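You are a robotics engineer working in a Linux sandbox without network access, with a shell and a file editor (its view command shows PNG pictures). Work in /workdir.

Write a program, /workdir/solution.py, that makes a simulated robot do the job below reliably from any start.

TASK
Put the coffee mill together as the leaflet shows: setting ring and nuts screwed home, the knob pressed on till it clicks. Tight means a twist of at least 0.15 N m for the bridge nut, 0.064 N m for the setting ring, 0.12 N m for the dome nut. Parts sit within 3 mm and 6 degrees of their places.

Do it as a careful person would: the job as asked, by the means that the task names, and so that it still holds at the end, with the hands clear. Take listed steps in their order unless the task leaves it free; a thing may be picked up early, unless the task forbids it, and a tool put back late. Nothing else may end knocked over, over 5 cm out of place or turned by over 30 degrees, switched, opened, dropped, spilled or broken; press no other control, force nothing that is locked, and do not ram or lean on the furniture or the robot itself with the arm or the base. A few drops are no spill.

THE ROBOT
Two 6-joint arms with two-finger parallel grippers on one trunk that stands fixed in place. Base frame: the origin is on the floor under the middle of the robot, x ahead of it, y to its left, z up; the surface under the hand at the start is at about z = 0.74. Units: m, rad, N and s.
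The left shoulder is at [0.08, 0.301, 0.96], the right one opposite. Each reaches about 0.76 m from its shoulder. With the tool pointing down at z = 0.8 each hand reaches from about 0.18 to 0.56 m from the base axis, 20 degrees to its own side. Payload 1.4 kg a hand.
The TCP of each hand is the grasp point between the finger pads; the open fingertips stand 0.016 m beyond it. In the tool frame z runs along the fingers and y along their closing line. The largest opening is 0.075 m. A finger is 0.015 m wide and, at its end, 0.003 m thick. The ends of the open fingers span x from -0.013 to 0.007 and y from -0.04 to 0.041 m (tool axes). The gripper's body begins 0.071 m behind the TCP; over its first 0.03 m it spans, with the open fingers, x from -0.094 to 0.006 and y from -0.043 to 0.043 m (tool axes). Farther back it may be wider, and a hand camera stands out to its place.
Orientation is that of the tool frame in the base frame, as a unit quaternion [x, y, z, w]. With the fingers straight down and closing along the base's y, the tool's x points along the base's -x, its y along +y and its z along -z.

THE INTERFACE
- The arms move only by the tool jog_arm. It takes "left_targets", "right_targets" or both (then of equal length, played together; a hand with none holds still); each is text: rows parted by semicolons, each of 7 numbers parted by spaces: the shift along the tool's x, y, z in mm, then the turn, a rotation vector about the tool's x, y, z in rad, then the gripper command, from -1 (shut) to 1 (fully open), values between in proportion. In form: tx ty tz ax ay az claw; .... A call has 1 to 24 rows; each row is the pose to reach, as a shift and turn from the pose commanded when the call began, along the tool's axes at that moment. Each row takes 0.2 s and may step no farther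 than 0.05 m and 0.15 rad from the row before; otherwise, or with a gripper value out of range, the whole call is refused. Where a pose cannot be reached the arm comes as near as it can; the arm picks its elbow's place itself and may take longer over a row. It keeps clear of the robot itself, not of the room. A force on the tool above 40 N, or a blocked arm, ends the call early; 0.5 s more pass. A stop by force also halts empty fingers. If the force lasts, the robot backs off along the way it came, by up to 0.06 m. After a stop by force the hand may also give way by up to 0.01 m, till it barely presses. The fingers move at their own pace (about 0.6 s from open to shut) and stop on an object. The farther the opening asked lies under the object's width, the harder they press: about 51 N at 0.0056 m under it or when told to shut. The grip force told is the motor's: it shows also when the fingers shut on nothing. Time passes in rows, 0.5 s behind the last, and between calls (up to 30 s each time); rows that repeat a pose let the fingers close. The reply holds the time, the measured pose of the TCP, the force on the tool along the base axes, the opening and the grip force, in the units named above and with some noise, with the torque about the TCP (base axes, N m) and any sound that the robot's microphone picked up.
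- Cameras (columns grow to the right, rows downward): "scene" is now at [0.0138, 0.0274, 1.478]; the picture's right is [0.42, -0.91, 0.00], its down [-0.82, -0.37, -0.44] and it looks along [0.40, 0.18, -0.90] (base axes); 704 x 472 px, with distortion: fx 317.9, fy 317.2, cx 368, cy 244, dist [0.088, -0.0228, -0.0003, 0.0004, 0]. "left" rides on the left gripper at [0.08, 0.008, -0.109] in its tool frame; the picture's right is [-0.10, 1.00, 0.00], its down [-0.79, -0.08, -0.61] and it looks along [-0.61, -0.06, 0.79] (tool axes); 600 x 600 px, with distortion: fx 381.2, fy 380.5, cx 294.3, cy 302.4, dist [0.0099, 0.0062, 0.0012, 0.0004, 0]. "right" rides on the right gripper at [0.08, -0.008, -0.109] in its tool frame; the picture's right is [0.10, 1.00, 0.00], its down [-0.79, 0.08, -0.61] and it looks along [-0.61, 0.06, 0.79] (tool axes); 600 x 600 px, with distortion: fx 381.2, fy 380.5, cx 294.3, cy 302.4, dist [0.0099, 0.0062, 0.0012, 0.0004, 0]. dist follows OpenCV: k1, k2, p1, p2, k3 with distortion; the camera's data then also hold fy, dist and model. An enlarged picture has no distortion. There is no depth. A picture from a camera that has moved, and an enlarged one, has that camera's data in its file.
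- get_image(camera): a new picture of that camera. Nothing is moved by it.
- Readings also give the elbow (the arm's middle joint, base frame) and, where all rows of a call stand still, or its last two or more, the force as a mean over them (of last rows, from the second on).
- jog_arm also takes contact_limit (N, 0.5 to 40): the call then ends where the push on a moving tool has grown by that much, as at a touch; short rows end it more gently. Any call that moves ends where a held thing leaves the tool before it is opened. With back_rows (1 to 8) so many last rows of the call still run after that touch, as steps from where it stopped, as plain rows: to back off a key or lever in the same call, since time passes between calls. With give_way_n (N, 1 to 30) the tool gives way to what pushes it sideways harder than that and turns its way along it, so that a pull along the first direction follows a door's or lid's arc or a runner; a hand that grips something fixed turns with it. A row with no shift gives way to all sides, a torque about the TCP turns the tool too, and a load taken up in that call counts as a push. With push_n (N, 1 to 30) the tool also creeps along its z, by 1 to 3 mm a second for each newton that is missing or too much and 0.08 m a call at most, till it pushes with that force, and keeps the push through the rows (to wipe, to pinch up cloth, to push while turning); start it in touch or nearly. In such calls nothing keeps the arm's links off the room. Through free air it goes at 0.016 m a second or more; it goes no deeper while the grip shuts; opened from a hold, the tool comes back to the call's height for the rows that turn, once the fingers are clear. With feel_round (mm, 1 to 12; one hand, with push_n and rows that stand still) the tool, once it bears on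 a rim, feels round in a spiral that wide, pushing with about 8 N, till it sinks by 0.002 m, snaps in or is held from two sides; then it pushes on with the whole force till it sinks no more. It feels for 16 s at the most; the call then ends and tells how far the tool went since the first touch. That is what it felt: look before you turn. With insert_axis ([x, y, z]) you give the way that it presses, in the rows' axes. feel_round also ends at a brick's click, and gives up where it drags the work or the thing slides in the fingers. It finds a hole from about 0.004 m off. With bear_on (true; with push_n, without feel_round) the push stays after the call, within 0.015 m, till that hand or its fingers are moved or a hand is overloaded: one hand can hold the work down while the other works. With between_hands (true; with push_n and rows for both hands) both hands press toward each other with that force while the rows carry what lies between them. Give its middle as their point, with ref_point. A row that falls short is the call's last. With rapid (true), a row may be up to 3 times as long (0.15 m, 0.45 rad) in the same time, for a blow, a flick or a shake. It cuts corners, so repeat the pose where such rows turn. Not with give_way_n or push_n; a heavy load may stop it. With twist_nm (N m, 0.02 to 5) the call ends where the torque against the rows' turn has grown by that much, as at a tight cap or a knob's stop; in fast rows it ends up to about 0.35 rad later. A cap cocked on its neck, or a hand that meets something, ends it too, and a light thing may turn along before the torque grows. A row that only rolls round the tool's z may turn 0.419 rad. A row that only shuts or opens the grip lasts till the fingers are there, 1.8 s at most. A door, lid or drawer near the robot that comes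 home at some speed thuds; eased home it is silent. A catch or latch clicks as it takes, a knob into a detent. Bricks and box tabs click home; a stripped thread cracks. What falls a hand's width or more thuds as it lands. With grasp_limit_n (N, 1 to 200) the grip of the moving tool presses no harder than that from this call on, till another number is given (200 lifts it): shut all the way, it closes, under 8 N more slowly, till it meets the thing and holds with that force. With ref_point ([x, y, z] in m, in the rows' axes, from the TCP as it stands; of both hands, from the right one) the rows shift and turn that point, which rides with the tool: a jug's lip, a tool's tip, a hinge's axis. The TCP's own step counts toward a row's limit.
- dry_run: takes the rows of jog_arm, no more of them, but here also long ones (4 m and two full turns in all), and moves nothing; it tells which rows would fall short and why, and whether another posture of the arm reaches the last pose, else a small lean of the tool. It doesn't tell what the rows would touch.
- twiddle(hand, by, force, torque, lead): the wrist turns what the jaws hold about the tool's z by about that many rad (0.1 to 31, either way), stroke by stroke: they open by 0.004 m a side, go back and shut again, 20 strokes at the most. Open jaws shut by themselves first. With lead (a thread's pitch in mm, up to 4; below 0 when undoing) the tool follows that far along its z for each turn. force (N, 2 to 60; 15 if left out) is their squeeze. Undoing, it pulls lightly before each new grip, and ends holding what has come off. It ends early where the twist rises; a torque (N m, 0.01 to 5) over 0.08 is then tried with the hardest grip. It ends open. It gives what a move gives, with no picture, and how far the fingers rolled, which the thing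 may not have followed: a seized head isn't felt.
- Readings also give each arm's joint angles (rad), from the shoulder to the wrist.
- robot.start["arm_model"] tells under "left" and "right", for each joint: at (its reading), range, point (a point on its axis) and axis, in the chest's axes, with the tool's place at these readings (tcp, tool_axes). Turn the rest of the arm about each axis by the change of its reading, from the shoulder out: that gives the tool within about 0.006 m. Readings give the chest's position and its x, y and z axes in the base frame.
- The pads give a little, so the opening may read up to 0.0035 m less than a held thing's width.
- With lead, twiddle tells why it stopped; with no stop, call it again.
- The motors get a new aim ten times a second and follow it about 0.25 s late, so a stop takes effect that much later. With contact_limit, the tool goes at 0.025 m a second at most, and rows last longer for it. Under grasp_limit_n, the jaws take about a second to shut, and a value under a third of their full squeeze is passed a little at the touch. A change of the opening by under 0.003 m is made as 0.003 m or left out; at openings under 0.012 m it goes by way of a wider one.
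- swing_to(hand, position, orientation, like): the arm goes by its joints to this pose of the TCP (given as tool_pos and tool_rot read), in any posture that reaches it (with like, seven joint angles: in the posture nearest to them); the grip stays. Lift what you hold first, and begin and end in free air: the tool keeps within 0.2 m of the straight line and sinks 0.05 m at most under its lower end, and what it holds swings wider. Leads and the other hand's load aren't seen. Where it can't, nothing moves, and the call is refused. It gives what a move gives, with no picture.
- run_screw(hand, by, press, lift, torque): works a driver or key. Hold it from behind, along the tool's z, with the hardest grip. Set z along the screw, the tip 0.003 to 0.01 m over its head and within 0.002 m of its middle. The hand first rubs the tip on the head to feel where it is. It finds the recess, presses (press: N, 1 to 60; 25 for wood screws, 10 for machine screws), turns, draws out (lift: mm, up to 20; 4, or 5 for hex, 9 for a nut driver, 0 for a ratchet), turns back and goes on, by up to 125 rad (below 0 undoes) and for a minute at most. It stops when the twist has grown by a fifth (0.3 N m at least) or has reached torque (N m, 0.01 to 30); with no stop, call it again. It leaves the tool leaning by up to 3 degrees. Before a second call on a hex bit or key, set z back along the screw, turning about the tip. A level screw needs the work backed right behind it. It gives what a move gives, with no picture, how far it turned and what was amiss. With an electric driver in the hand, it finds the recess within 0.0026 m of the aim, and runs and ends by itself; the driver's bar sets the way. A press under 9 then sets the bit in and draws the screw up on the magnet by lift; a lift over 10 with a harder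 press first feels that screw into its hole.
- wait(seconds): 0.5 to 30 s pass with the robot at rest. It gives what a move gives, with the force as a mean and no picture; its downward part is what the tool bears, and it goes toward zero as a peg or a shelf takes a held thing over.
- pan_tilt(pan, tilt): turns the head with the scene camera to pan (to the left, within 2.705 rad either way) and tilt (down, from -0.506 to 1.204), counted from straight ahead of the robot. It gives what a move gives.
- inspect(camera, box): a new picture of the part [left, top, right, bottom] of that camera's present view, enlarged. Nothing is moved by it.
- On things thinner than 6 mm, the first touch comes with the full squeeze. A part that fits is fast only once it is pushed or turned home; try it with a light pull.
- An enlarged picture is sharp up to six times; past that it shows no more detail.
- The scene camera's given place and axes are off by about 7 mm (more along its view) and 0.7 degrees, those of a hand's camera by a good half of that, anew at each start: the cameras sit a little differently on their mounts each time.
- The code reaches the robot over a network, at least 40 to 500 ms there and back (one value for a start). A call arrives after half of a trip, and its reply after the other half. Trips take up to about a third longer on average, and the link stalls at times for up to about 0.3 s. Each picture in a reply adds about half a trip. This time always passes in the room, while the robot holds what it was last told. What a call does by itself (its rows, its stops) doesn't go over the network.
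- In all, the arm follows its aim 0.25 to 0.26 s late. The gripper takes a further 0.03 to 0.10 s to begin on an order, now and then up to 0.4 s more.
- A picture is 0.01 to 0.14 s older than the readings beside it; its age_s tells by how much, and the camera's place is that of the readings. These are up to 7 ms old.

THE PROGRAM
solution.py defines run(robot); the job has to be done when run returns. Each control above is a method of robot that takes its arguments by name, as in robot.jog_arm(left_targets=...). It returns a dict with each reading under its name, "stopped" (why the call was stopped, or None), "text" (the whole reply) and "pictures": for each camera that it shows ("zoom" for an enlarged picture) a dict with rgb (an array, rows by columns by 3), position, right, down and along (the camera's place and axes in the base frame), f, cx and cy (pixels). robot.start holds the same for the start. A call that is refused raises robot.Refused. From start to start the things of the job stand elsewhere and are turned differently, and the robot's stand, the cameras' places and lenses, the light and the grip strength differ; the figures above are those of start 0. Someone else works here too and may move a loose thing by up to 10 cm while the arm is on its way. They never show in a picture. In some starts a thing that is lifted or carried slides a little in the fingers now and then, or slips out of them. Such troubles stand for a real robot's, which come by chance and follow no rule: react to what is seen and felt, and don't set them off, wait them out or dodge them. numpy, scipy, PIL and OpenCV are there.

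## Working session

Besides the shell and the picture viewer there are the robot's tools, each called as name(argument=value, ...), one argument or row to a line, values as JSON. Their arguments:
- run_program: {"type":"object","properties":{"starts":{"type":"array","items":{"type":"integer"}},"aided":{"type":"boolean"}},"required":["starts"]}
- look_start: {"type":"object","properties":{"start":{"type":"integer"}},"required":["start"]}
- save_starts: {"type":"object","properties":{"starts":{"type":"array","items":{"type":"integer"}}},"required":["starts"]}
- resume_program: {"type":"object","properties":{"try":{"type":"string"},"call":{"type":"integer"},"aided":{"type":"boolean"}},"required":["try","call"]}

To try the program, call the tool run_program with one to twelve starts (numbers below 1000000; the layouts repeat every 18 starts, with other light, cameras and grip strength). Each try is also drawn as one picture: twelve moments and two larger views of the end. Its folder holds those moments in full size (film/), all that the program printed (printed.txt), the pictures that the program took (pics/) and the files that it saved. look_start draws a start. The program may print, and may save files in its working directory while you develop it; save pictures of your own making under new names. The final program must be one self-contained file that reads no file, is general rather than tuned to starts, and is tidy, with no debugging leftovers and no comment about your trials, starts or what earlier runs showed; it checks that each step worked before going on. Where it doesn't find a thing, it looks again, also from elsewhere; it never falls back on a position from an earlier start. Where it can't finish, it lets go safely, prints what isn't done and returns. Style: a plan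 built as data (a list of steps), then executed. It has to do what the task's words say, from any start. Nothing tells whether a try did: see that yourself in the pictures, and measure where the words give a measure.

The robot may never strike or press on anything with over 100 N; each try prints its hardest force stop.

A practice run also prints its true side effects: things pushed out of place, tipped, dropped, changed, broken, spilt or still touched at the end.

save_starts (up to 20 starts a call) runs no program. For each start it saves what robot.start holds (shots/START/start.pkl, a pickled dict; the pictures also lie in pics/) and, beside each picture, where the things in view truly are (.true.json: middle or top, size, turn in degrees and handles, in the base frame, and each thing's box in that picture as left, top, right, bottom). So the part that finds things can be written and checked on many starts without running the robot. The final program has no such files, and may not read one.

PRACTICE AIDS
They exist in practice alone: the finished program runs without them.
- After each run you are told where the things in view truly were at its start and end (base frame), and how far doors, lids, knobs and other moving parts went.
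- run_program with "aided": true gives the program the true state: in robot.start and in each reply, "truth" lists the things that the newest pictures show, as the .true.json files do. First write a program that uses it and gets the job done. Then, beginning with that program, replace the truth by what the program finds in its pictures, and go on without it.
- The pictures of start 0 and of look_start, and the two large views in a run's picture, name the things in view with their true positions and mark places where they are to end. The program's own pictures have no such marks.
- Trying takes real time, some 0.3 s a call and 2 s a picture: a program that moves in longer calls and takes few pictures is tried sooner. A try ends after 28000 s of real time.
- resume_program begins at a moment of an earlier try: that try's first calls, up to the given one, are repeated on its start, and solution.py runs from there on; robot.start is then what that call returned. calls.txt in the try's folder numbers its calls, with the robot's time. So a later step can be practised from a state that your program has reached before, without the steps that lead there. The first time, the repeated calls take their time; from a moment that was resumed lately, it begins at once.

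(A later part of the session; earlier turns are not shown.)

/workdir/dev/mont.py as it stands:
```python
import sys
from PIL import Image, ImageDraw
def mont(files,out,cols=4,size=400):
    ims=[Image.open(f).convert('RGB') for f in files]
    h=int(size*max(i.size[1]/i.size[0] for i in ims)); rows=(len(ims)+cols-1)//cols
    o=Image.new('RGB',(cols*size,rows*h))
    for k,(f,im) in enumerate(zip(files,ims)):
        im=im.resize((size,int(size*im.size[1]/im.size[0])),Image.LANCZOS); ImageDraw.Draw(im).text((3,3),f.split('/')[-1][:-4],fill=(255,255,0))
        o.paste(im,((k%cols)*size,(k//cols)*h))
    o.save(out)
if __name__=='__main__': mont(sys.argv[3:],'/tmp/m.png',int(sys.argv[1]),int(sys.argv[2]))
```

```bash
cd /workdir && cat dev/hooks.py; cat dev/lg.sh
```

```text
# ======================= DEV ONLY
import pickle, time, os, json
np.set_printoptions(precision=2, suppress=True, linewidth=220)
TRUE_NAMES={'mill case':'case','grounds drawer':'drawer','burr spindle':'spindle','mill funnel':'funnel','bearing bridge':'bridge','spindle bush':'bush','mill crank':'crank','crank knob':'knob','crank parts board':'right board','burr parts board':'left board','mill leaflet':'leaflet'}
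class Dev:
    n=0; t=0; truth={}; out=None; calls=[]; world=None; cpu0=time.process_time(); draw=True
def log(*a):
    if Dev.out is None: Dev.out=open('log.txt','w')
    print(f'{Dev.n:4d} {Dev.t:6.1f}',*a,file=Dev.out,flush=True)
def say(*a): log(*a); print(Dev.n,*a)
def mm(g): return np.r_[g[:3]*1e3,np.degrees(g[3:])]
def note_truth(r):
    seen={}
    for t in r.get('truth') or []: seen.setdefault(TRUE_NAMES.get(t['name'],t['name']),[]).append(dict(t,n=Dev.n))
    Dev.truth.update(seen)
class Spy:
    def __init__(s,robot): s.r=robot; s.start=robot.start; s.Refused=robot.Refused; note_truth(robot.start)
    def __getattr__(s,name):
        def f(**k):
            Dev.n+=1
            if Dev.t>CFG.get('tmax',2400): raise RuntimeError('time cap')
            try: r=getattr(s.r,name)(**k)
            except s.Refused as e: log('REFUSED',name,e); Dev.calls.append(dict(n=Dev.n,name=name,args=k,refused=str(e))); raise
            Dev.t=r.get('t',Dev.t); note_truth(r)
            w=Dev.world
            Dev.calls.append(dict(n=Dev.n,name=name,args=k,reply={a:b for a,b in r.items() if a not in('pictures','text')},before={h:(a.q.copy(),a.aim.copy()) for h,a in w.arms.items()} if w else None))
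            odd={a:b for a,b in r.items() if b is not None and a not in('text','pictures','truth','t','chest position','chest axes','head pan, tilt','stops so far') and not a.startswith(('left_','right_')) and 'joints allow' not in a}
            if odd and name not in('inspect','get_image'): log('  ',name,odd)
            return r
        return f
def true_gap(body):
    ts=Dev.truth.get(body.kind)
    if not ts: return ''
    T=body.T; c=apply(T,body.shape.centre); t=min(ts,key=lambda t:norm(t['centre']-c))
    if t['n']!=Dev.n: return ''
    d=(c-t['centre'])*1e3
    return f"err {d[0]:.1f} {d[1]:.1f} {d[2]:.1f} tilt {np.degrees(angle(T[:3,2],UP)):.1f}/{t['tilt']}"+('' if body.shape.turned else f" yaw {np.degrees(wrap(yaw_of(T)-np.radians(t['yaw']))):.1f}")
def overlay(view,traces,name):
    im=(255*(view.rgb/255)**.65).astype(np.uint8)
    for fit,ok in traces:
        if fit is None: continue
        tr=fit.trace
        if not len(tr.points): continue
        px=view.pixels(apply(fit.T,tr.points)); hits=getattr(fit,'hits',np.zeros(len(px)))
        if len(hits)!=len(px): hits=np.zeros(len(px))
        for x,h in zip(px,hits): cv2.circle(im,tuple(np.rint(x*16).astype(int)),12,((0,255,0) if h>.4 else (0,160,255)) if ok else (255,0,255),-1,cv2.LINE_AA,4)
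    os.makedirs('ov',exist_ok=True); cv2.imwrite(f'ov/{name}.jpg',im[...,::-1],[cv2.IMWRITE_JPEG_QUALITY,88])
_match=match
def match(view,shape,T,doubt,others,*a,**k):
    fit=_match(view,shape,T,doubt,others,*a,**k); Dev.fit=fit; Dev.args=(T,doubt); return fit
_measure=Eyes.measure
def measure(self,view,body,blinds,*a,**k):
    Dev.fit=None; r=_measure(self,view,body,blinds,*a,**k); f=Dev.fit
    if f is not None:
        view.__dict__.setdefault('traces',[]).append((f,r is not None))
        view.__dict__.setdefault('cases',[]).append(dict(name=body.name,kind=body.kind,T=Dev.args[0],doubt=Dev.args[1],fit=f.T,q=f.quality,ok=r is not None))
        log(f"      {'+' if r else '-'} {body.name:14s} n{len(f.trace.points):3d} q{f.quality:.2f} s{getattr(f,'surprise',0):4.1f} mv",mm(gap(Dev.args[0],f.T)).round(1),true_gap(body))
    return r
Eyes.measure=measure
def snapshot(view):
    w=Dev.world; os.makedirs('snap',exist_ok=True)
    pickle.dump(dict(n=Dev.n,camera=view.camera,T=view.T,cases=view.__dict__.get('cases',[]),bodies={b.name:b.T for b in w.known()},arms={h:(a.T,a.opening,a.q) for h,a in w.arms.items()},truth={k:v for k,v in Dev.truth.items() if v[0]['n']==Dev.n}),open(f'snap/{Dev.n:04d}.pkl','wb'))
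_take=Eyes.take_in
def take_in(self,view,*a,**k):
    log('   look',view.camera,f'f{view.f:.0f}'); r=_take(self,view,*a,**k)
    if Dev.draw: overlay(view,view.__dict__.get('traces',[]),f'{Dev.n:04d}')
    snapshot(view); return r
Eyes.take_in=take_in
_ff=Eyes.find_fingers
def find_fingers(self,arm):
    _ff(self,arm); f=Dev.fit; log('fingers',arm.hand,f'q{f.quality:.2f}',mm(gap(arm.mount,self.belief.values[arm.hand+' camera']))); overlay(f.trace.view,[(f,True)],f'{Dev.n:04d}')
Eyes.find_fingers=find_fingers
_settle=Rig.settle
def settle(self,arm,goal,point=pose(),*a,**k):
    n=Dev.n; g=mm(gap(arm.T@point,goal)); r=_settle(self,arm,goal,point,*a,**k); log('   settle',r,Dev.n-n,g.round(1),'->',mm(gap(arm.T@point,goal)).round(1)); return r
Rig.settle=settle
def put_from_truth(world,things):
    nuts=0
    for t in things:
        name=TRUE_NAMES.get(t['name'],t['name'])
        if name=='bridge nut': nuts+=1; name+=f' {nuts}'
        if name not in world.bodies: continue
        b=world[name]; R=rot([0,0,np.radians(t['yaw'])]); c=np.array(t['centre'])
        T=pose(R,[c[0],c[1],t['foot_top_z'][0]]) if name in BOARDS else pose(R,c-R@b.shape.centre)
        if t['tilt'] not in (0,180): continue
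        b.put(T,spread(.002,.002,.0003,.001,.001,.02))
def finish():
    pickle.dump(Dev.calls,open('calls.pkl','wb')); say('cpu',round(time.process_time()-Dev.cpu0),'t',Dev.t)
def guarded(f):
    def run(robot):
        import traceback
        try: f(Spy(robot))
        except Exception: log(traceback.format_exc()); print(traceback.format_exc()[-200:])
        finish()
    return run
def checkpoint(w,eyes,extra=None):
    os.makedirs('ck',exist_ok=True); nm=lambda p: None if p is None else getattr(p,'hand',None) or p.name
    pickle.dump(dict(n=Dev.n,values=w.belief.values,slots=w.belief.slots,P=w.belief.P,bodies={b.name:(b.known,nm(b.parent)) for b in w.bodies.values()},
        arms={h:dict({k:getattr(a,k) for k in('q','aim','lead','opening','asked','mount')},load=nm(a.load),grip=a.grip and a.grip.__dict__) for h,a in w.arms.items()},
        whole={c:{k:x for k,x in v.__dict__.items() if k not in('rgb','tone','traces','cases')} for c,v in eyes.whole.items()},extra=extra),open(f'ck/{Dev.n}.pkl','wb')); log('CHECKPOINT',Dev.n,extra)
def restore(robot,path):
    d=pickle.load(open(path,'rb')); real=robot.start; robot.start=pickle.load(open('/workdir/shots/0/start.pkl','rb')); Dev.n=d['n']
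    w=Dev.world=World(robot.start); rig=Rig(robot,w); eyes=Eyes(rig); robot.start=rig.reply=real
    w.belief.values,w.belief.slots,w.belief.P=d['values'],d['slots'],d['P']; get=lambda n: None if n is None else w.arms.get(n) or w[n]
    for n,(k,p) in d['bodies'].items(): w[n].known,w[n].parent=k,get(p)
    for h,a in d['arms'].items():
        w.arms[h].__dict__.update(a); w.arms[h].load=get(a['load'])
        if a['grip']: g=w.arms[h].grip=Grip.__new__(Grip); g.__dict__.update(a['grip'])
    for c,v in d['whole'].items(): eyes.whole[c].__dict__.update(v)
    return w,rig,eyes,d['extra']
_route=route
def route(world,body,goal,*a,**k):
    t=time.process_time(); r=_route(world,body,goal,*a,**k); arm,grip,tool,stop=r
    log('ROUTE',body.name,arm.hand,f'lean {np.degrees(angle(tool[:3,2],-UP)):.0f}','direct' if stop is goal else stop.poses[0][:3,3].round(2),inverse(arm.hand,tool),f'{time.process_time()-t:.1f}s'); return r
_take_body=Hands.take
def take(self,arm,body,grip,*a,**k):
    _take_body(self,arm,body,grip,*a,**k); log('took',body.name,arm.opening,self.rig.reply[arm.hand+'_grasp_force'],mm(gap(inv(grip.tool),body.local)).round(1))
Hands.take=take
def tr(kind): return [(t['centre'],t['yaw'],t['tilt']) for t in Dev.truth.get(kind,[]) if t['n']>Dev.n-4]
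def wrap_log(cls,name,f):
    old=getattr(cls,name)
    def new(self,*a,**k):
        r=old(self,*a,**k); f(self,r,*a,**k); return r
    setattr(cls,name,new)
def stat(rig,arm):
    r=rig.reply; return 'Mz',r[arm.hand+'_ft_torque'][2],'F',np.array(r[arm.hand+'_force']),'lead',(arm.lead*1e3).round(0),'open',arm.opening,r[arm.hand+'_grasp_force']
wrap_log(Screwing,'twist',lambda s,r: log('TWIST',round(r,2),*stat(s.rig,s.arm)))
wrap_log(Screwing,'roll',lambda s,r,to,pitch=0,pace=0: pitch and log('ROLL',r,round(s.last-s.first,1),*stat(s.rig,s.arm)))
wrap_log(Screwing,'regrip',lambda s,r,*a: log('OVER',np.array(s.mill.offset(s.step)),[t for k in(s.body.kind,'spindle','case') for t in [[(round(x['centre'][2]*1e3),x['yaw']) for x in Dev.truth.get(k,[])]]]))
wrap_log(Mill,'line_up',lambda s,r,arm,goal,*a: log('LINED',arm.load.name,mm(gap(arm.load.T,goal())).round(1),'z',round((inv(s.case.T)@arm.load.T)[2,3]*1e3,1)))
wrap_log(Mill,'enter',lambda s,r,arm,goal,step,mouth,*a,**k: log('PASSED' if r else 'BLOCKED',mouth,mm(gap(arm.load.T,goal(mouth))).round(1),*stat(s.rig,arm)))
wrap_log(Hands,'let_go',lambda s,r,arm,*a: log('LETGO'))
for _n in('slide','shut','lower','screw','press','point'): wrap_log(Mill,_n,lambda s,r,step,*a: log('DONE',step.action,step.name,np.array(s.offset(step)),tr(s.world[step.name].kind)))
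_fs=Eyes.follow_slide
def follow_slide(self,view,body,pinch):
    P=self.belief.P.copy(); _fs(self,view,body,pinch)
    if np.abs(P-self.belief.P).max()>0: log('SLIDE?',body.name)
Eyes.follow_slide=follow_slide
wrap_log(Rig,'press',lambda s,r,arm,force,*a,**k: norm(force)>2 and log('PRESS',force,r,arm.T[:3,3]*1e3,*stat(s,arm)))
wrap_log(Turning,'end_at',lambda s,r,roll: log('ENDAT',round(roll,2),round(s.rolled(),2),s.arm.opening,tr('spindle'),tr('crank'),np.degrees(yaw_of(s.arm.T))))
_steady=Screwing.steady
def steady(self):
    t=time.process_time(); _steady(self); log('STEADY',self.first,self.last,self.helper.q,'lean',np.degrees(angle(self.helper.T[:3,2],-UP)),self.helper.opening,time.process_time()-t)
Screwing.steady=steady
_anchor=Rig.anchor
def anchor(self,arm):
    q,l,t=arm.q,arm.lead,Dev.t; _anchor(self,arm); False and log('ANCHOR',arm.hand,(l*1e3).round(0),((arm.q-q)*1e3).round(0),round(Dev.t-t,1))
Rig.anchor=anchor
def _tinit(self,*a): Exception.__init__(self,*a); log('TROUBLE',*a); Dev.troubles=getattr(Dev,'troubles',0)+1
Trouble.__init__=_tinit
_best=Search.best
def best(self,body,px):
    t=time.process_time(); r=_best(self,body,px); log(f'      ? {body.name} m{r.merit:.2f} q{r.fit.quality if r.fit else 0:.2f}',r.rest and r.rest.middle.round(3),f'{time.process_time()-t:.1f}s')
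    if r.fit: self.view.__dict__.setdefault('traces',[]).append((r.fit,r.merit>.45))
    return r
Search.best=best
wrap_log(Search,'adopt',lambda s,r,body,find: (log('FOUND',body.name,round(find.merit,2),apply(body.T,body.shape.centre).round(3),last_gap(body)),s.view.camera!='scene' and overlay(s.view,s.view.traces,f'{Dev.n:04d}')))
def last_gap(body):
    ts=Dev.truth.get(body.kind)
    if not ts: return ''
    T=body.T; c=apply(T,body.shape.centre); t=min(ts,key=lambda t:norm(t['centre']-c)); d=(c-t['centre'])*1e3
    return f"err {d[0]:.0f} {d[1]:.0f} {d[2]:.0f} tilt {np.degrees(angle(T[:3,2],UP)):.0f}/{t['tilt']}"+('' if body.shape.turned else f" yaw {np.degrees(wrap(yaw_of(T)-np.radians(t['yaw']))):.0f}")
wrap_log(Finder,'search',lambda s,r,view: (overlay(view,view.__dict__.get('traces',[]),f'{Dev.n:04d}'),log('MISSING',[b.name for b in s.missing()])))
wrap_log(Finder,'confirm',lambda s,r,arm,body: log('CONFIRM',body.name,r,last_gap(body)))
wrap_log(Finder,'face_case',lambda s,r: log('FACED',last_gap(s.world['case'])))
wrap_log(Finder,'view_of',lambda s,r,arm,point,*a: log('VIEW',arm.hand,point.round(2),r is not None,arm.q))
wrap_log(Hands,'lift',lambda s,r,arm,way: log('LIFTED',arm.load.name,mm(gap(inv(arm.grip.tool),arm.load.local)).round(1),*stat(s.rig,arm)))
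wrap_log(Hands,'put_down',lambda s,r,arm,*a: log('PUT'))
_pref=preference
def preference(*a):
    r=_pref(*a); log('VOTE',round(r,2)); return r
_sites=sites
def sites(w):
    t=time.process_time(); P,c=_sites(w); k=c.argmin(); log('SITES',P[0][:2,3],round(np.degrees(yaw_of(P[0]))),c[0].round(1),'best',P[k][:2,3],round(np.degrees(yaw_of(P[k]))),c[k].round(1),len(c),f'{time.process_time()-t:.1f}s'); return P,c
def rel_err(w,body):
    tb,tc=Dev.truth.get(body.kind),Dev.truth.get('case')
    if not tb or tb[0]['n']!=Dev.n: return np.full(3,np.nan)
    c=apply(body.T,body.shape.centre); t=min(tb,key=lambda t:norm(t['centre']-c)); k=w['case']
    return (c-t['centre']-(apply(k.T,(0,0,.064))-tc[0]['centre']))*1e3
_glance=Eyes.glance
def glance(self,body,dry=False):
    b=self.belief; keep=dict(b.values),b.P.copy(); rel=lambda: apply(inv(self.world['case'].T)@body.T,body.shape.centre)*1e3
    r0=rel(); r=_glance(self,body); d=self.world['case'].T[:3,:3]@(rel()-r0); e=rel_err(self.world,body)
    log('GLANCE',dry,body.name,round(r[body].quality,2) if body in r else None,'before',(e-d).round(1),'after',e.round(1),'sight',body.parent.T[:3,:3]@SIGHT)
    if dry: b.values.update(keep[0]); b.P=keep[1]
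    return r
Eyes.glance=glance
def _dry(s,r,arm,goal,*a):
    if getattr(Dev,'lastgrip',None) is not arm.grip: Dev.lastgrip=arm.grip; s.eyes.glance(arm.load,True)
if os.path.exists('/workdir/dev/DRY'): wrap_log(Mill,'line_up',_dry)
wrap_log(Mill,'sight_crank',lambda s,r,arm: log('CRANK',r,last_gap(s.world['crank'])))
#!/bin/bash
# lg.sh run from to [all] : log without the per-body lines unless all
f=$(ls -d /workdir/runs/$1*/ | tail -1)log.txt
awk -v a=$2 -v b=$3 '($1+0>=a && $1+0<=b) || $1!~/^[0-9]+$/' $f | if [ -z "$4" ]; then grep -v '^ *[0-9]* *[0-9.]*       + \|look [lrs]'; else grep -E "$4"; fi | cut -c1-${W:-190} | sed 's/  */ /g'
```

```bash
cd /workdir && W=170 dev/lg.sh 035_start135 691 831 'TROUB|took|ROUTE|PUT|CONF|LIFT|SLIDE|LINED|PASS|BLOCK|FOUND|MISS| case |\? case|VIEW' | head -70; ls runs/035_start135/ov | tail -30 | tr '\n' ' '
```

```text
 691 1002.3 + case n 64 q0.53 s 6.0 mv [ 0.1 0.1 0.8 0. -0. 0. ] err 0.0 -1.4 1.2 tilt 0.1/0 yaw 0.1
 691 1002.3 ROUTE thrust washer right lean 30 direct [-0.03 1.12 1.14 0.9 -0.52 1.54] 0.1s
 698 1017.2 FOUND thrust washer 0.76 [ 0.54 -0.2 0.76] err -3 -11 -0 tilt 1/0
 698 1017.2 CONFIRM thrust washer False err -3 -11 -0 tilt 1/0
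 698 1017.2 ROUTE thrust washer right lean 30 direct [-0.05 0.96 1.46 0.6 -0.51 1.83] 0.2s
 702 1020.9 FOUND thrust washer 0.83 [ 0.54 -0.19 0.76] err -6 -3 -0 tilt 0/0
 702 1020.9 CONFIRM thrust washer False err -6 -3 -0 tilt 0/0
 702 1020.9 ROUTE thrust washer right lean 30 direct [-0.03 1.1 1.17 0.89 -0.52 1.54] 0.3s
 706 1025.1 FOUND thrust washer 0.8 [ 0.54 -0.2 0.76] err -3 -10 -0 tilt 0/0
 706 1025.1 CONFIRM thrust washer False err -3 -10 -0 tilt 0/0
 706 1025.1 ROUTE thrust washer right lean 30 direct [-0.04 0.95 1.48 0.58 -0.51 1.83] 0.2s
 710 1029.0 FOUND thrust washer 0.83 [ 0.54 -0.19 0.76] err -4 -3 -0 tilt 1/0
 710 1029.0 CONFIRM thrust washer False err -4 -3 -0 tilt 1/0
 710 1029.0 ROUTE thrust washer right lean 30 direct [-0.03 1.12 1.12 0.92 -0.51 1.54] 0.2s
 714 1033.3 FOUND thrust washer 0.79 [ 0.54 -0.2 0.76] err -3 -10 -0 tilt 0/0
 714 1033.3 CONFIRM thrust washer False err -3 -10 -0 tilt 0/0
 714 1033.3 ROUTE thrust washer right lean 30 direct [-0.04 0.95 1.47 0.59 -0.5 1.83] 0.1s
 718 1037.0 FOUND thrust washer 0.82 [ 0.54 -0.19 0.76] err -3 -3 -0 tilt 0/0
 718 1037.0 CONFIRM thrust washer False err -3 -3 -0 tilt 0/0
 718 1037.0 ROUTE thrust washer right lean 30 direct [ 0.48 1.08 1.22 0.83 0.52 -1.61] 0.1s
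 724 1051.8 FOUND thrust washer 0.82 [ 0.55 -0.19 0.76] err 4 -7 0 tilt 0/0
 724 1051.8 CONFIRM thrust washer False err 4 -7 0 tilt 0/0
 724 1051.8 ROUTE thrust washer right lean 30 direct [ 0.47 1.09 1.19 0.83 0.52 -1.62] 0.3s
 728 1054.6 CONFIRM thrust washer True err 4 -7 0 tilt 0/0
 739 1064.6 took thrust washer 0.0258 32.1 [ 0.7 -0. 0.2 0. 1.1 0. ]
 741 1066.2 LIFTED thrust washer [ 0.4 0. 1. -0. 1.1 -0. ] Mz 0.02 F [ 1.1 0.2 -2. ] lead [ -1. -20. -5. 8. -2. -1.] open 0.0258 32.1
 746 1080.9 - case n 35 q0.19 s 4.7 mv [ 3.5 -0.9 -1. -0. 0.2 0.1] err -0.5 -1.6 1.1 tilt 0.0/0 yaw 0.0
 746 1080.9 TROUBLE the case is not where it was
 763 1082.6 ? case m0.61 q0.61 [0.35 0.12 0.8 ] 0.5s
 763 1082.6 FOUND case 0.61 [0.35 0.12 0.8 ] err -0 -2 -1 tilt 0/0 yaw 90
 763 1082.6 MISSING []
 767 1099.8 - case n 35 q0.17 s 3.9 mv [-1.6 -1.8 -1.2 -0.1 -0.8 -0.3] err -0.2 -2.1 -0.8 tilt 0.1/0 yaw 89.7
 767 1099.8 TROUBLE the case is not where it was
 784 1101.5 ? case m0.11 q0.13 [ 0.19 -0.44 0.8 ] 0.9s
 784 1101.5 FOUND crank 0.38 [ 0.46 -0.23 0.77] err -3 -2 0 tilt 1/0 yaw 0
 784 1101.5 MISSING ['case', 'knob']
 784 1101.5 TROUBLE the case is nowhere to be seen
 801 1109.4 ? case m0.13 q0.14 [ 0.19 -0.44 0.8 ] 0.8s
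 801 1109.4 FOUND crank 0.38 [ 0.46 -0.23 0.77] err -3 -2 0 tilt 1/0 yaw -0
 801 1109.4 MISSING ['case', 'knob']
 801 1109.4 TROUBLE the case is nowhere to be seen
 818 1117.6 ? case m0.12 q0.14 [ 0.19 -0.44 0.8 ] 1.1s
 818 1117.6 FOUND crank 0.38 [ 0.46 -0.23 0.77] err -3 -2 0 tilt 1/0 yaw 0
 818 1117.6 MISSING ['case', 'knob']
 818 1117.6 TROUBLE the case is nowhere to be seen
 818 1117.6 FAILED 11 thrust washer the case is nowhere to be seen
 828 1140.2 CONFIRM thrust washer True err -3 -2 1 tilt 20/0
 828 1140.2 PUT
0691.jpg 0697.jpg 0698.jpg 0701.jpg 0702.jpg 0705.jpg 0706.jpg 0709.jpg 0710.jpg 0713.jpg 0714.jpg 0717.jpg 0718.jpg 0723.jpg 0724.jpg 0727.jpg 0728.jpg 0730.jpg 0732.jpg 0735.jpg 0741.jpg 0746.jpg 0763.jpg 0767.jpg 0784.jpg 0801.jpg 0818.jpg 0822.jpg 0827.jpg 0828.jpg 
```

```bash
cd /workdir && cd runs/035_start135/ov && python3 /workdir/dev/mont.py 3 500 0697.jpg 0698.jpg 0702.jpg 0746.jpg 0767.jpg 0784.jpg; cd /workdir; W=170 dev/lg.sh 035_start135 692 703 '.' | head -40;  W=170 dev/lg.sh 035_start135 742 746 '.' | head -30
```

```text
 697 1017.2 look right f381
 697 1017.2 + crank n177 q0.48 s10.7 mv [ 1. 7.3 4.4 -1.2 1.4 0.2] err -1.7 -1.5 0.0 tilt 0.9/0 yaw -0.1
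 697 1017.2 - setting ring n229 q0.09 s 2.5 mv [-0.9 0.4 2.4 -0.3 -0.6 0.8] err -1.6 -2.3 -0.3 tilt 0.1/0
 697 1017.2 - thrust washer n135 q0.15 s 1.2 mv [-0.2 -1. 1.2 -0.4 -0.5 -0.8] err -2.1 -2.1 -0.2 tilt 0.2/0
 697 1017.2 - lock washer n145 q0.24 s 9.3 mv [ 1.3 0.2 2.9 -1.3 -0.3 1.5] err -1.0 -2.1 0.0 tilt 0.6/0
 697 1017.2 + right board n 98 q0.42 s 8.1 mv [-0.4 -0.2 1.9 0.8 0.1 0.7] err -1.9 -2.2 -0.7 tilt 0.1/0 yaw -0.2
 698 1017.2 look right f1142
 698 1017.2 - thrust washer n225 q0.16 s 7.1 mv [-0.3 -1. -1.2 0.8 0.1 -0.4] err -2.6 -2.4 -0.1 tilt 0.2/0
 698 1017.2 - right board n 30 q0.20 s 2.1 mv [-0.2 -0.2 0.1 0.1 0.2 -0. ] err -1.9 -2.2 -0.7 tilt 0.1/0 yaw -0.2
 698 1017.2 ? thrust washer m0.76 q0.77 [ 0.54 -0.2 0.76] 0.0s
 698 1017.2 FOUND thrust washer 0.76 [ 0.54 -0.2 0.76] err -3 -11 -0 tilt 1/0
 698 1017.2 CONFIRM thrust washer False err -3 -11 -0 tilt 1/0
 698 1017.2 ROUTE thrust washer right lean 30 direct [-0.05 0.96 1.46 0.6 -0.51 1.83] 0.2s
 701 1020.9 look right f381
 701 1020.9 - crank n117 q0.85 s41.9 mv [-3.5 5.7 0.5 0.3 1. -0.3] err -2.4 -1.7 0.3 tilt 1.0/0 yaw -0.1
 701 1020.9 + setting ring n228 q0.65 s20.2 mv [-4.4 4.8 -4. 0.5 1.5 -0.4] err -2.7 -2.7 -0.1 tilt 0.4/0
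 701 1020.9 - thrust washer n152 q0.09 s 3.2 mv [ 0.2 -1.2 0.5 -0.6 -0.6 0.3] err -3.6 -10.2 -0.2 tilt 0.6/0
 701 1020.9 - lock washer n195 q0.63 s35.0 mv [-3.2 3.5 -0.5 0.3 0.6 -1.2] err -1.8 -2.1 0.1 tilt 0.6/0
 701 1020.9 + knob n112 q0.71 s 3.7 mv [ 0.7 1.5 1.2 -0.8 0.3 0.5] err -2.9 -2.4 -0.2 tilt 74.8/76
 701 1020.9 - right board n 86 q0.17 s 3.6 mv [-0.2 0.7 1.1 -0.2 0.5 -0.1] err -2.4 -1.9 -0.6 tilt 0.1/0 yaw -0.3
 702 1020.9 look right f1142
 702 1020.9 - thrust washer n239 q0.16 s24.4 mv [ 1.5 1.2 0.2 -0.4 0. -0.5] err -3.6 -10.3 -0.2 tilt 0.6/0
 702 1020.9 - right board n 51 q0.13 s 1.5 mv [-0.4 -0. 0.1 -0.1 0.2 -0. ] err -2.4 -1.9 -0.6 tilt 0.1/0 yaw -0.3
 702 1020.9 ? thrust washer m0.83 q0.83 [ 0.54 -0.19 0.76] 0.0s
 702 1020.9 FOUND thrust washer 0.83 [ 0.54 -0.19 0.76] err -6 -3 -0 tilt 0/0
 702 1020.9 CONFIRM thrust washer False err -6 -3 -0 tilt 0/0
 702 1020.9 ROUTE thrust washer right lean 30 direct [-0.03 1.1 1.17 0.89 -0.52 1.54] 0.3s
 746 1080.9 look right f384
 746 1080.9 - case n 35 q0.19 s 4.7 mv [ 3.5 -0.9 -1. -0. 0.2 0.1] err -0.5 -1.6 1.1 tilt 0.0/0 yaw 0.0
 746 1080.9 + bridge n112 q0.57 s22.9 mv [-6.6 -3. -2.9 0.3 -0.2 0.1] err -1.8 -2.6 0.2 tilt 0.3/0 yaw 179.5
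 746 1080.9 - funnel n144 q0.21 s 0.4 mv [ 0.3 -0.1 0.1 0. 0.1 -0.1] err -1.9 -2.7 -0.3 tilt 0.1/0
 746 1080.9 + thrust washer n165 q0.75 s 0.7 mv [ 0.2 -0. -0. -1. 0. -0. ] err -2.6 4.7 5.1 tilt 0.6/3
 746 1080.9 - ring burr n 45 q0.36 s 1.6 mv [ 0.6 0.6 -1.6 -0.2 0.4 0. ] err -2.2 -1.9 0.2 tilt 0.4/0
 746 1080.9 - bush n 76 q0.23 s 6.4 mv [-0.6 1.5 -2.4 0.2 0.1 -0.1] err -1.7 -2.4 -0.5 tilt 0.4/0
 746 1080.9 - bridge nut 1 n196 q0.14 s 0.7 mv [-0.3 -0.1 -0.1 -0. 0.1 -0.2] err -1.6 -2.4 -0.6 tilt 0.2/0
 746 1080.9 - left board n226 q0.13 s 5.3 mv [-0.9 -2.1 -1.7 0.5 -0.1 -0.3] err 0.5 -3.1 0.7 tilt 0.3/0 yaw -0.4
 746 1080.9 TROUBLE the case is not where it was
```

View /tmp/m.png

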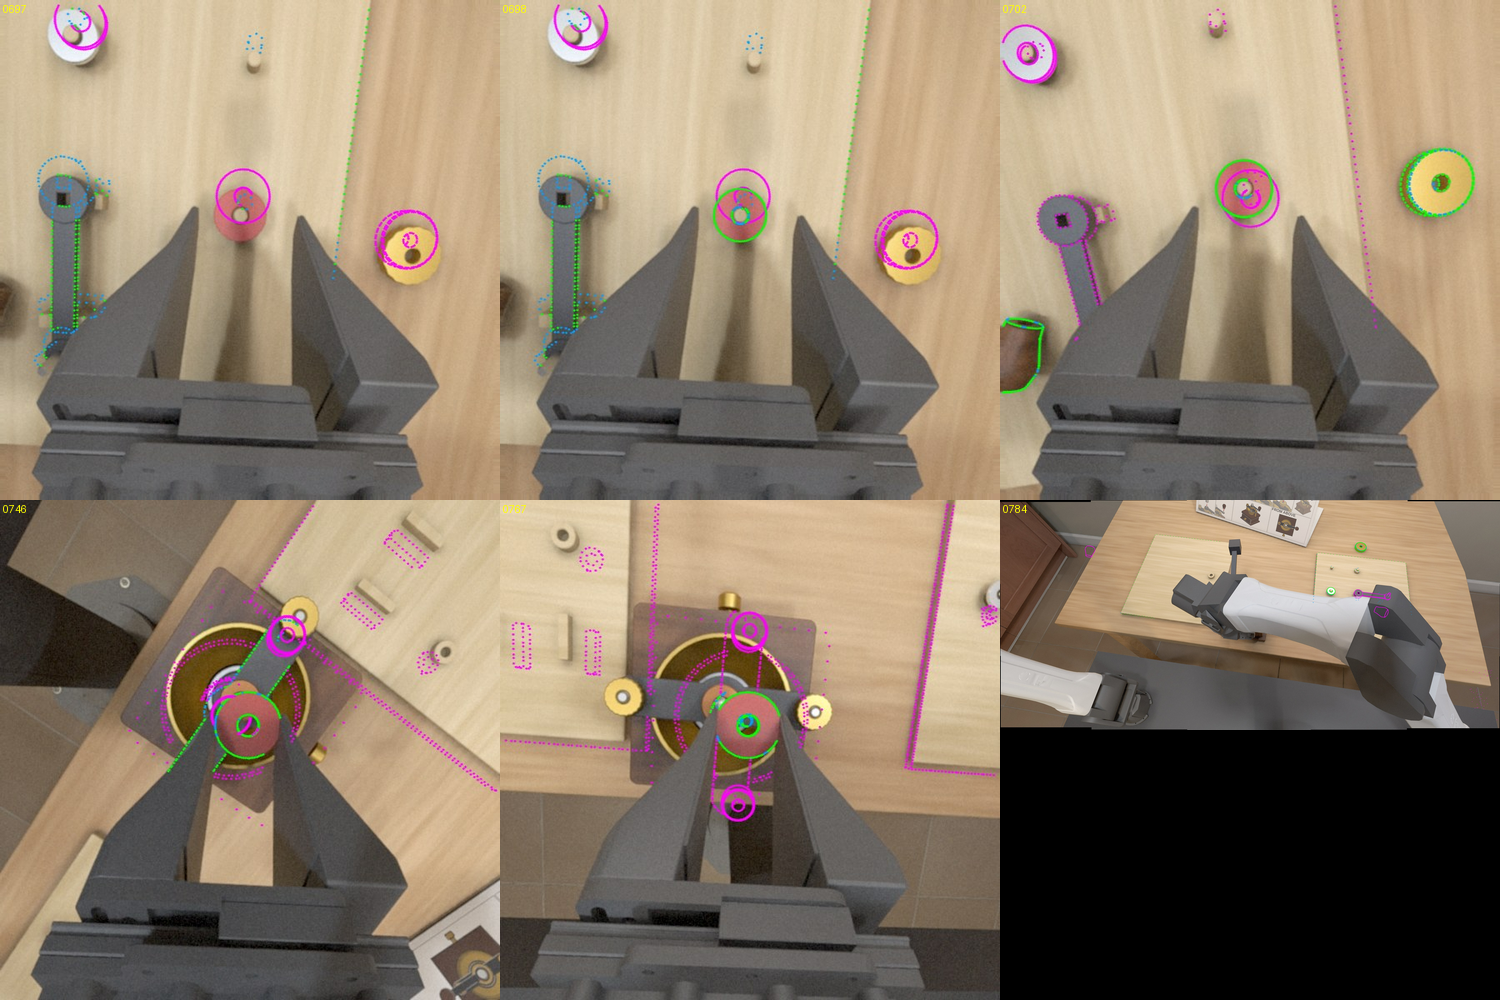

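```bash
cd /workdir && cat src/55_match.py src/60_arm.py src/50_belief.py
```

```text
# ---------------------------------------------------------------- fitting a shape to a picture

class Trace:
    """The visible edges of a shape at T (camera's frame), and how a nudge of T would move them across themselves."""

    def __init__(self, view, shape, T, others, count=160):
        self.view, self.shape = view, shape
        self.points, self.edges, self.rim = outline(view, shape, T, others, count)
        self.move(T)

    def move(self, T):
        view, shape = self.view, self.shape
        self.T = T
        there = apply(T, self.points)
        self.pixels = view.pixels(there)
        self.normals = edge_normals(view, shape, T, self.points, self.edges)
        self.zoom = view.f / max(np.median(there[:, 2]), 0.03) if len(there) else 1.0
        push = np.c_[self.normals, -(self.normals * there[:, :2]).sum(1) / there[:, 2]] * view.f / there[:, 2:]
        twist = np.cross(there - T[:3, 3], push)
        if shape.turned:
            twist -= np.outer(twist @ T[:3, 2], T[:3, 2])
        swell = (push * (unit(shape.sides[self.edges].sum(1)) @ T[:3, :3].T)).sum(1)
        self.slopes = np.c_[push, twist, swell]


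class Fit:
    """A shape drawn onto the edges of a picture, beginning at start. It is expected at mean, with that doubt.

    A seventh unknown lets the shape swell a little, so that bevels and glare do not pass for distance."""

    def __init__(self, view, shape, start, mean, doubt, others, width):
        stiffness = np.linalg.inv(np.pad(doubt, (0, 1)) + spread([2e-5] * 3, [2e-4] * 3, 1.5e-4))
        trace = Trace(view, shape, start, others)
        self.T, self.quality, self.trace = start, 0.0, trace
        finest = max(0.8, 0.16 * MM * trace.zoom)
        widths = np.geomspace(max(width, finest), finest, 2 + int(2 * np.log2(max(width / finest, 1))))
        for k, width in enumerate(widths):
            if k and k == len(widths) - 2:
                trace = Trace(view, shape, self.T, others)
            if len(trace.points) < 12:
                return
            trace.move(self.T)
            J = trace.slopes
            offsets, strengths = peaks(view.contrast(trace.pixels, trace.normals, int(3 * width + 2)))
            home, step = np.r_[gap(self.T, mean), 0], np.zeros(7)
            for _ in range(4):
                near = strengths * np.exp(-0.5 * ((offsets - (J @ step)[:, None]) / width) ** 2)
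                total = near.sum(1)
                found, trust = (near * offsets).sum(1) / (total + 1e-12), total / (total + 0.15)
                weights = trust * min(0.25, 16 / len(J)) / width ** 2
                information, pull = J.T @ (J * weights[:, None]), J.T @ (weights * found)
                step = np.linalg.solve(information * 8 + stiffness, pull * 8 + stiffness @ home)
            self.T = nudged(self.T, step[:6])
        self.trace, self.hits = trace, near.max(1)
        self.quality = float(self.hits.mean())
        share = information[:6, 6] / (information[6, 6] + stiffness[6, 6])
        self.information = information[:6, :6] - np.outer(share, information[6, :6])
        self.pull = pull[:6] - share * pull[6] - self.information @ home[:6]
        moved = np.linalg.solve(self.information + stiffness[:6, :6], self.pull)
        self.surprise = float(moved @ stiffness[:6, :6] @ moved)

    def merit(self):
        return self.quality - 0.006 * self.surprise if self.quality else -1.0


def likely_starts(view, trace, doubt, count=3):
    """Poses within the doubt at which the traced edges lie best on those of the picture."""
    T, pixels = trace.T, trace.pixels
    there = apply(T, trace.points)
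    centre = there.mean(0)
    flat = np.c_[np.eye(2), -centre[:2] / centre[2]] * view.f / centre[2]
    slide = flat @ np.c_[np.eye(3), -skew(centre - T[:3, 3])]
    scatter = slide @ doubt @ slide.T + np.eye(2)
    gain = doubt @ slide.T @ np.linalg.inv(scatter)
    sizes, ways = np.linalg.eigh(doubt - gain @ slide @ doubt)
    root = ways * np.sqrt(np.maximum(sizes, 0))
    _, bends, modes = np.linalg.svd(trace.slopes[:, :6] @ root / np.sqrt(len(pixels)), full_matrices=False)
    scale = min(1.0, 1 / (trace.shape.grain * trace.zoom) * 1.3, 3.0 / max(bends[0], 1e-3))
    steps = [np.linspace(-2.4, 2.4, n + 1)[:-1] + 2.4 / n for n in np.clip(bends[:3] * scale, 0, 3).round().astype(int) * 2 + 1]
    reach = np.minimum(np.sqrt(np.diag(scatter)) * 3.5 + 2, 200)
    edges = EdgeMap(view, pixels.min(0) - reach - 3 * bends[0], pixels.max(0) + reach + 3 * bends[0], scale)
    reach = np.ceil(reach * scale).astype(int)
    shifts = np.stack(np.meshgrid(*(np.arange(-r, r + 1) / scale for r in reach)), -1)
    unlikely = 0.006 * np.einsum('ijk,kl,ijl->ij', shifts, np.linalg.inv(scatter), shifts)
    some = np.linspace(0, len(pixels) - 1, min(len(pixels), 70)).astype(int)
    found = []
    for amounts in itertools.product(*steps):
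        bend = root @ modes[:3].T @ amounts
        score = edges.slide(view.pixels(apply(nudged(T, bend), trace.points[some])), trace.normals[some], reach)
        score = score - unlikely - 0.006 * np.dot(amounts, amounts)
        found += [(score[at], bend + gain @ shifts[at]) for at in summits(score, count)]
    found.sort(key=lambda item: -item[0])
    kept = []
    for score, nudge in found:
        apart = (np.sqrt(np.mean((trace.slopes[:, :6] @ (nudge - other)) ** 2)) * scale > 1.6 for other in kept)
        if len(kept) < count and score > found[0][0] - 0.12 and all(apart):
            kept.append(nudge)
    return [nudged(T, nudge) for nudge in kept], 1.6 / scale


def summits(score, count):
    """Where a table has its highest local maxima."""
    score = np.ascontiguousarray(score, np.float32)
    rows, columns = np.nonzero(score >= cv2.dilate(score, np.ones((5, 5), np.uint8)))
    best = np.argsort(-score[rows, columns])[:count]
    return list(zip(rows[best], columns[best]))


def match(view, shape, T, doubt, others):
    """The best fit of a shape that is expected at T (camera's frame), or None if too little of it shows."""
    trace = Trace(view, shape, T, others)
    if len(trace.points) < 16:
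        return None
    slopes = trace.slopes[:, :6]
    width = 1.5 * np.sqrt(np.mean(((slopes @ doubt) * slopes).sum(1)))
    starts = [T]
    if width > max(2.0, 0.6 * shape.grain * trace.zoom):
        starts, width = likely_starts(view, trace, doubt)
    return max((Fit(view, shape, start, T, doubt, others, width) for start in starts), key=Fit.merit)


def preference(view, shape, poses, others):
    """By how much the edges that only the first of two poses has are seen better than those that only the second has."""
    traces, seen = [Trace(view, shape, T, others, 700) for T in poses], []
    for trace, other in (traces, traces[::-1]):
        own = cKDTree(other.pixels).query(trace.pixels)[0] > 2 * MM * trace.zoom
        offsets, strengths = peaks(view.contrast(trace.pixels, trace.normals, 6))
        hits = (strengths * np.exp(-0.5 * (offsets / (0.7 * MM * trace.zoom)) ** 2)).max(1)
        seen.append(np.mean([*hits[own], *[0.3] * 6]))
    return seen[0] - seen[1]
# ---------------------------------------------------------------- an arm as it really stands

# How far a joint's command must run ahead of it before it moves (rad), how hard it then pulls (N m / rad),
# and how far it moves the tool (m / rad).
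STICKING = np.array([3.8, 13.0, 7.5, 4.5, 6.3, 6.8]) * 1e-3
STIFFNESS = np.array([80.0, 80.0, 80.0, 10.0, 10.0, 10.0])
LEVERS = np.array([0.4, 0.4, 0.35, 0.25, 0.17, 0.08])
DRIFT = spread([0.7 * MM] * 3, [0.003] * 3)


class Arm:
    """The readings of one arm, and its true pose as learnt from pictures.

    The joints are off by a constant, by their give under weight and by their play; what is left over drifts."""

    def __init__(self, hand, start, belief):
        self.hand, self.belief = hand, belief
        self.q = joint_angles(hand, start['arm_model'][hand]['at'])
        self.aim = forward(hand, self.q)
        self.lead = np.zeros(6)
        self.opening = self.asked = WIDEST
        self.load = self.grip = None
        self.shunned = []
        self.mount = inv(self.aim) @ camera_pose(start['pictures'][hand])
        belief.put(hand + ' foot', shift(*foot(hand)), spread([3 * MM] * 3, [0.01] * 3))
        belief.put(hand + ' joints', np.r_[np.zeros(6), 1, 0.5, 4, 4, np.full(3, 3), np.full(6, -1.2)] * 1e-3,
                   spread([0.015] * 3, [0.035] * 3, 0.003, 0.003, 0.01, 0.01, [0.005] * 3, [0.0015] * 6))
        belief.put(hand + ' tool', pose(), spread([1.5 * MM] * 3, [0.008] * 3))
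        belief.put(hand + ' drift', np.zeros(6), DRIFT)
        belief.put(hand + ' camera', self.mount, spread([3.5 * MM] * 3, [0.006] * 3))

    def read(self, T):
        """Take note of a reading of the tool's pose."""
        q = inverse(self.hand, T)
        moved = norm((q - self.q) * LEVERS)
        if moved > 0.4 * MM:
            keep = np.exp(-moved / 0.12 - 0.1)
            self.belief.blur(self.hand + ' drift', DRIFT * (1 - keep ** 2), keep)
        self.q, self.lead = q, inverse(self.hand, self.aim) - q - self.sag(q)

    def sag(self, q):
        """How much farther the joints must be told to go to bear the load."""
        if not self.load:
            return np.zeros(6)
        mass, middle = MASSES.get(self.load.kind, (0.02, (0, 0, 0)))
        lever = forward(self.hand, q)[:3, :3] @ apply(self.load.local, np.array(middle) * MM)
        return jacobian(self.hand, q).T @ np.r_[UP, np.cross(lever, UP)] * mass * 9.81 / STIFFNESS

    def frame(self, q=None):
        """Where the tool truly is at these readings."""
        hand, belief = self.hand, self.belief
        q = self.q if q is None else q
        weight = weight_torques(hand, q)
        errors = np.c_[np.eye(6), np.diag(weight)[:, 1:5], np.diag(np.tanh(weight / 0.15))[:, 3:],
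                       np.diag(np.clip(self.lead / STICKING * 1.3, -1, 1))]
        q = q + errors @ belief.values[hand + ' joints']
        base = belief.follow(belief.fixed(pose()), hand + ' foot')
        frame = base @ (shift(*-foot(hand)) @ forward(hand, q))
        frame.J[:, belief.slots[hand + ' joints']] += jacobian(hand, q) @ errors
        frame = belief.follow(frame, hand + ' tool')
        frame.J[:, belief.slots[hand + ' drift']] += np.eye(6)
        return Frame(nudged(frame.T, belief.values[hand + ' drift']), frame.J)

    @property
    def T(self):
        return self.frame().T

    def camera(self):
        return self.belief.follow(self.frame(), self.hand + ' camera')

    def solve(self, T):
        """The readings at which the tool truly is at T."""
        q = inverse(self.hand, T)
        for _ in range(3):
            q = inverse(self.hand, nudged(forward(self.hand, q), gap(self.frame(q).T, T)))
        return q

    def nearest(self, T):
        """Readings within the joints' ranges at which the tool is at T's place, leaning if it must."""
        q = self.solve(T)
        if leeway(q) < 0.01:
            q = self.solve(pose(self.frame(np.clip(q, *(LIMITS + (0.02, -0.02)).T)).T[:3, :3], T[:3, 3]))
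        return np.clip(q, *LIMITS.T)

    def solids(self, q=None, opening=None):
        """The hand and the links as they stand, or as they would at other readings."""
        q = self.q if q is None else q
        T = self.frame(q).T
        links = [(shape, pose(swing(UP, unit(b - a)), a)) for (_, shape), (a, b) in zip(LINKS, link_ends(self.hand, q))]
        return [(fingers_shape(opening or self.opening), T), (PALM, T), (SHELL, T), *links]

    def skin(self, q=None, opening=None):
        return np.vstack([apply(T, np.vstack([shape.skin[0], shape.corners])) for shape, T in self.solids(q, opening)])
# ---------------------------------------------------------------- what is known, and how well

class Frame:
    """A pose, and how a change in each of the unknowns would nudge it."""

    def __init__(self, T, J):
        self.T, self.J = T, J

    def __matmul__(self, local):
        T = self.T @ local
        J = self.J.copy()
        J[:3] -= skew(T[:3, 3] - self.T[:3, 3]) @ self.J[3:]
        return Frame(T, J)

    def seen_from(self, other):
        local = inv(other.T) @ self.T
        return Frame(local, twice(other.T[:3, :3].T) @ (self.J - (other @ local).J))


def twice(R):
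    return np.kron(np.eye(2), R)


def spread(*deviations):
    return np.diag(np.square(np.hstack(deviations)))


def about_point(point, shifts, turns):
    """The doubt of a pose that may shift, and turn about a point away from its origin."""
    lever = np.eye(6)
    lever[:3, 3:] = skew(point)
    return lever @ spread(np.broadcast_to(shifts, 3), np.broadcast_to(turns, 3)) @ lever.T


class Belief:
    """One Kalman filter over all unknown poses and calibrations."""

    ROOM = 240

    def __init__(self):
        self.values, self.slots = {}, {}
        self.P = np.zeros((self.ROOM, self.ROOM))

    def put(self, name, value, covariance):
        """Set an unknown afresh, independent of all others."""
        if name not in self.slots:
            first = max((s.stop for s in self.slots.values()), default=0)
            self.slots[name] = slice(first, first + len(covariance))
        s = self.slots[name]
        self.values[name] = value
        self.P[s] = self.P[:, s] = 0
        self.P[s, s] = covariance

    def blur(self, name, covariance, keep=1.0):
        s = self.slots[name]
        if keep < 1:
            self.values[name] = self.values[name] * keep
            self.P[s] *= keep
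            self.P[:, s] *= keep
        self.P[s, s] += covariance

    def fixed(self, T):
        return Frame(T, np.zeros((6, self.ROOM)))

    def follow(self, parent, name):
        """The frame that the unknown pose of this name makes within its parent."""
        frame = parent @ self.values[name]
        frame.J[:, self.slots[name]] += twice(parent.T[:3, :3])
        return frame

    def replace(self, name, frame):
        """Let the unknown pose of this name be a frame derived from the others."""
        s = self.slots[name]
        rows = frame.J @ self.P
        own = rows @ frame.J.T
        self.P[s], self.P[:, s] = rows, rows.T
        self.P[s, s] = own
        self.values[name] = frame.T

    def doubt(self, frame):
        return frame.J @ self.P @ frame.J.T

    def learn(self, J, information, pull):
        """Take in a measurement of J times the unknowns: its information, and that times the surprise."""
        PJ = self.P @ J.T
        gain = PJ @ np.linalg.inv(np.eye(len(J)) + information @ J @ PJ)
        step = gain @ pull
        self.P -= gain @ information @ PJ.T
        self.P = (self.P + self.P.T) / 2
        for name, value in self.values.items():
            change = step[self.slots[name]]
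            self.values[name] = nudged(value, change) if value.ndim == 2 else value + change

    def observe(self, J, surprise, deviations):
        weights = np.diag(1 / np.square(deviations))
        self.learn(J, weights, weights @ surprise)
```

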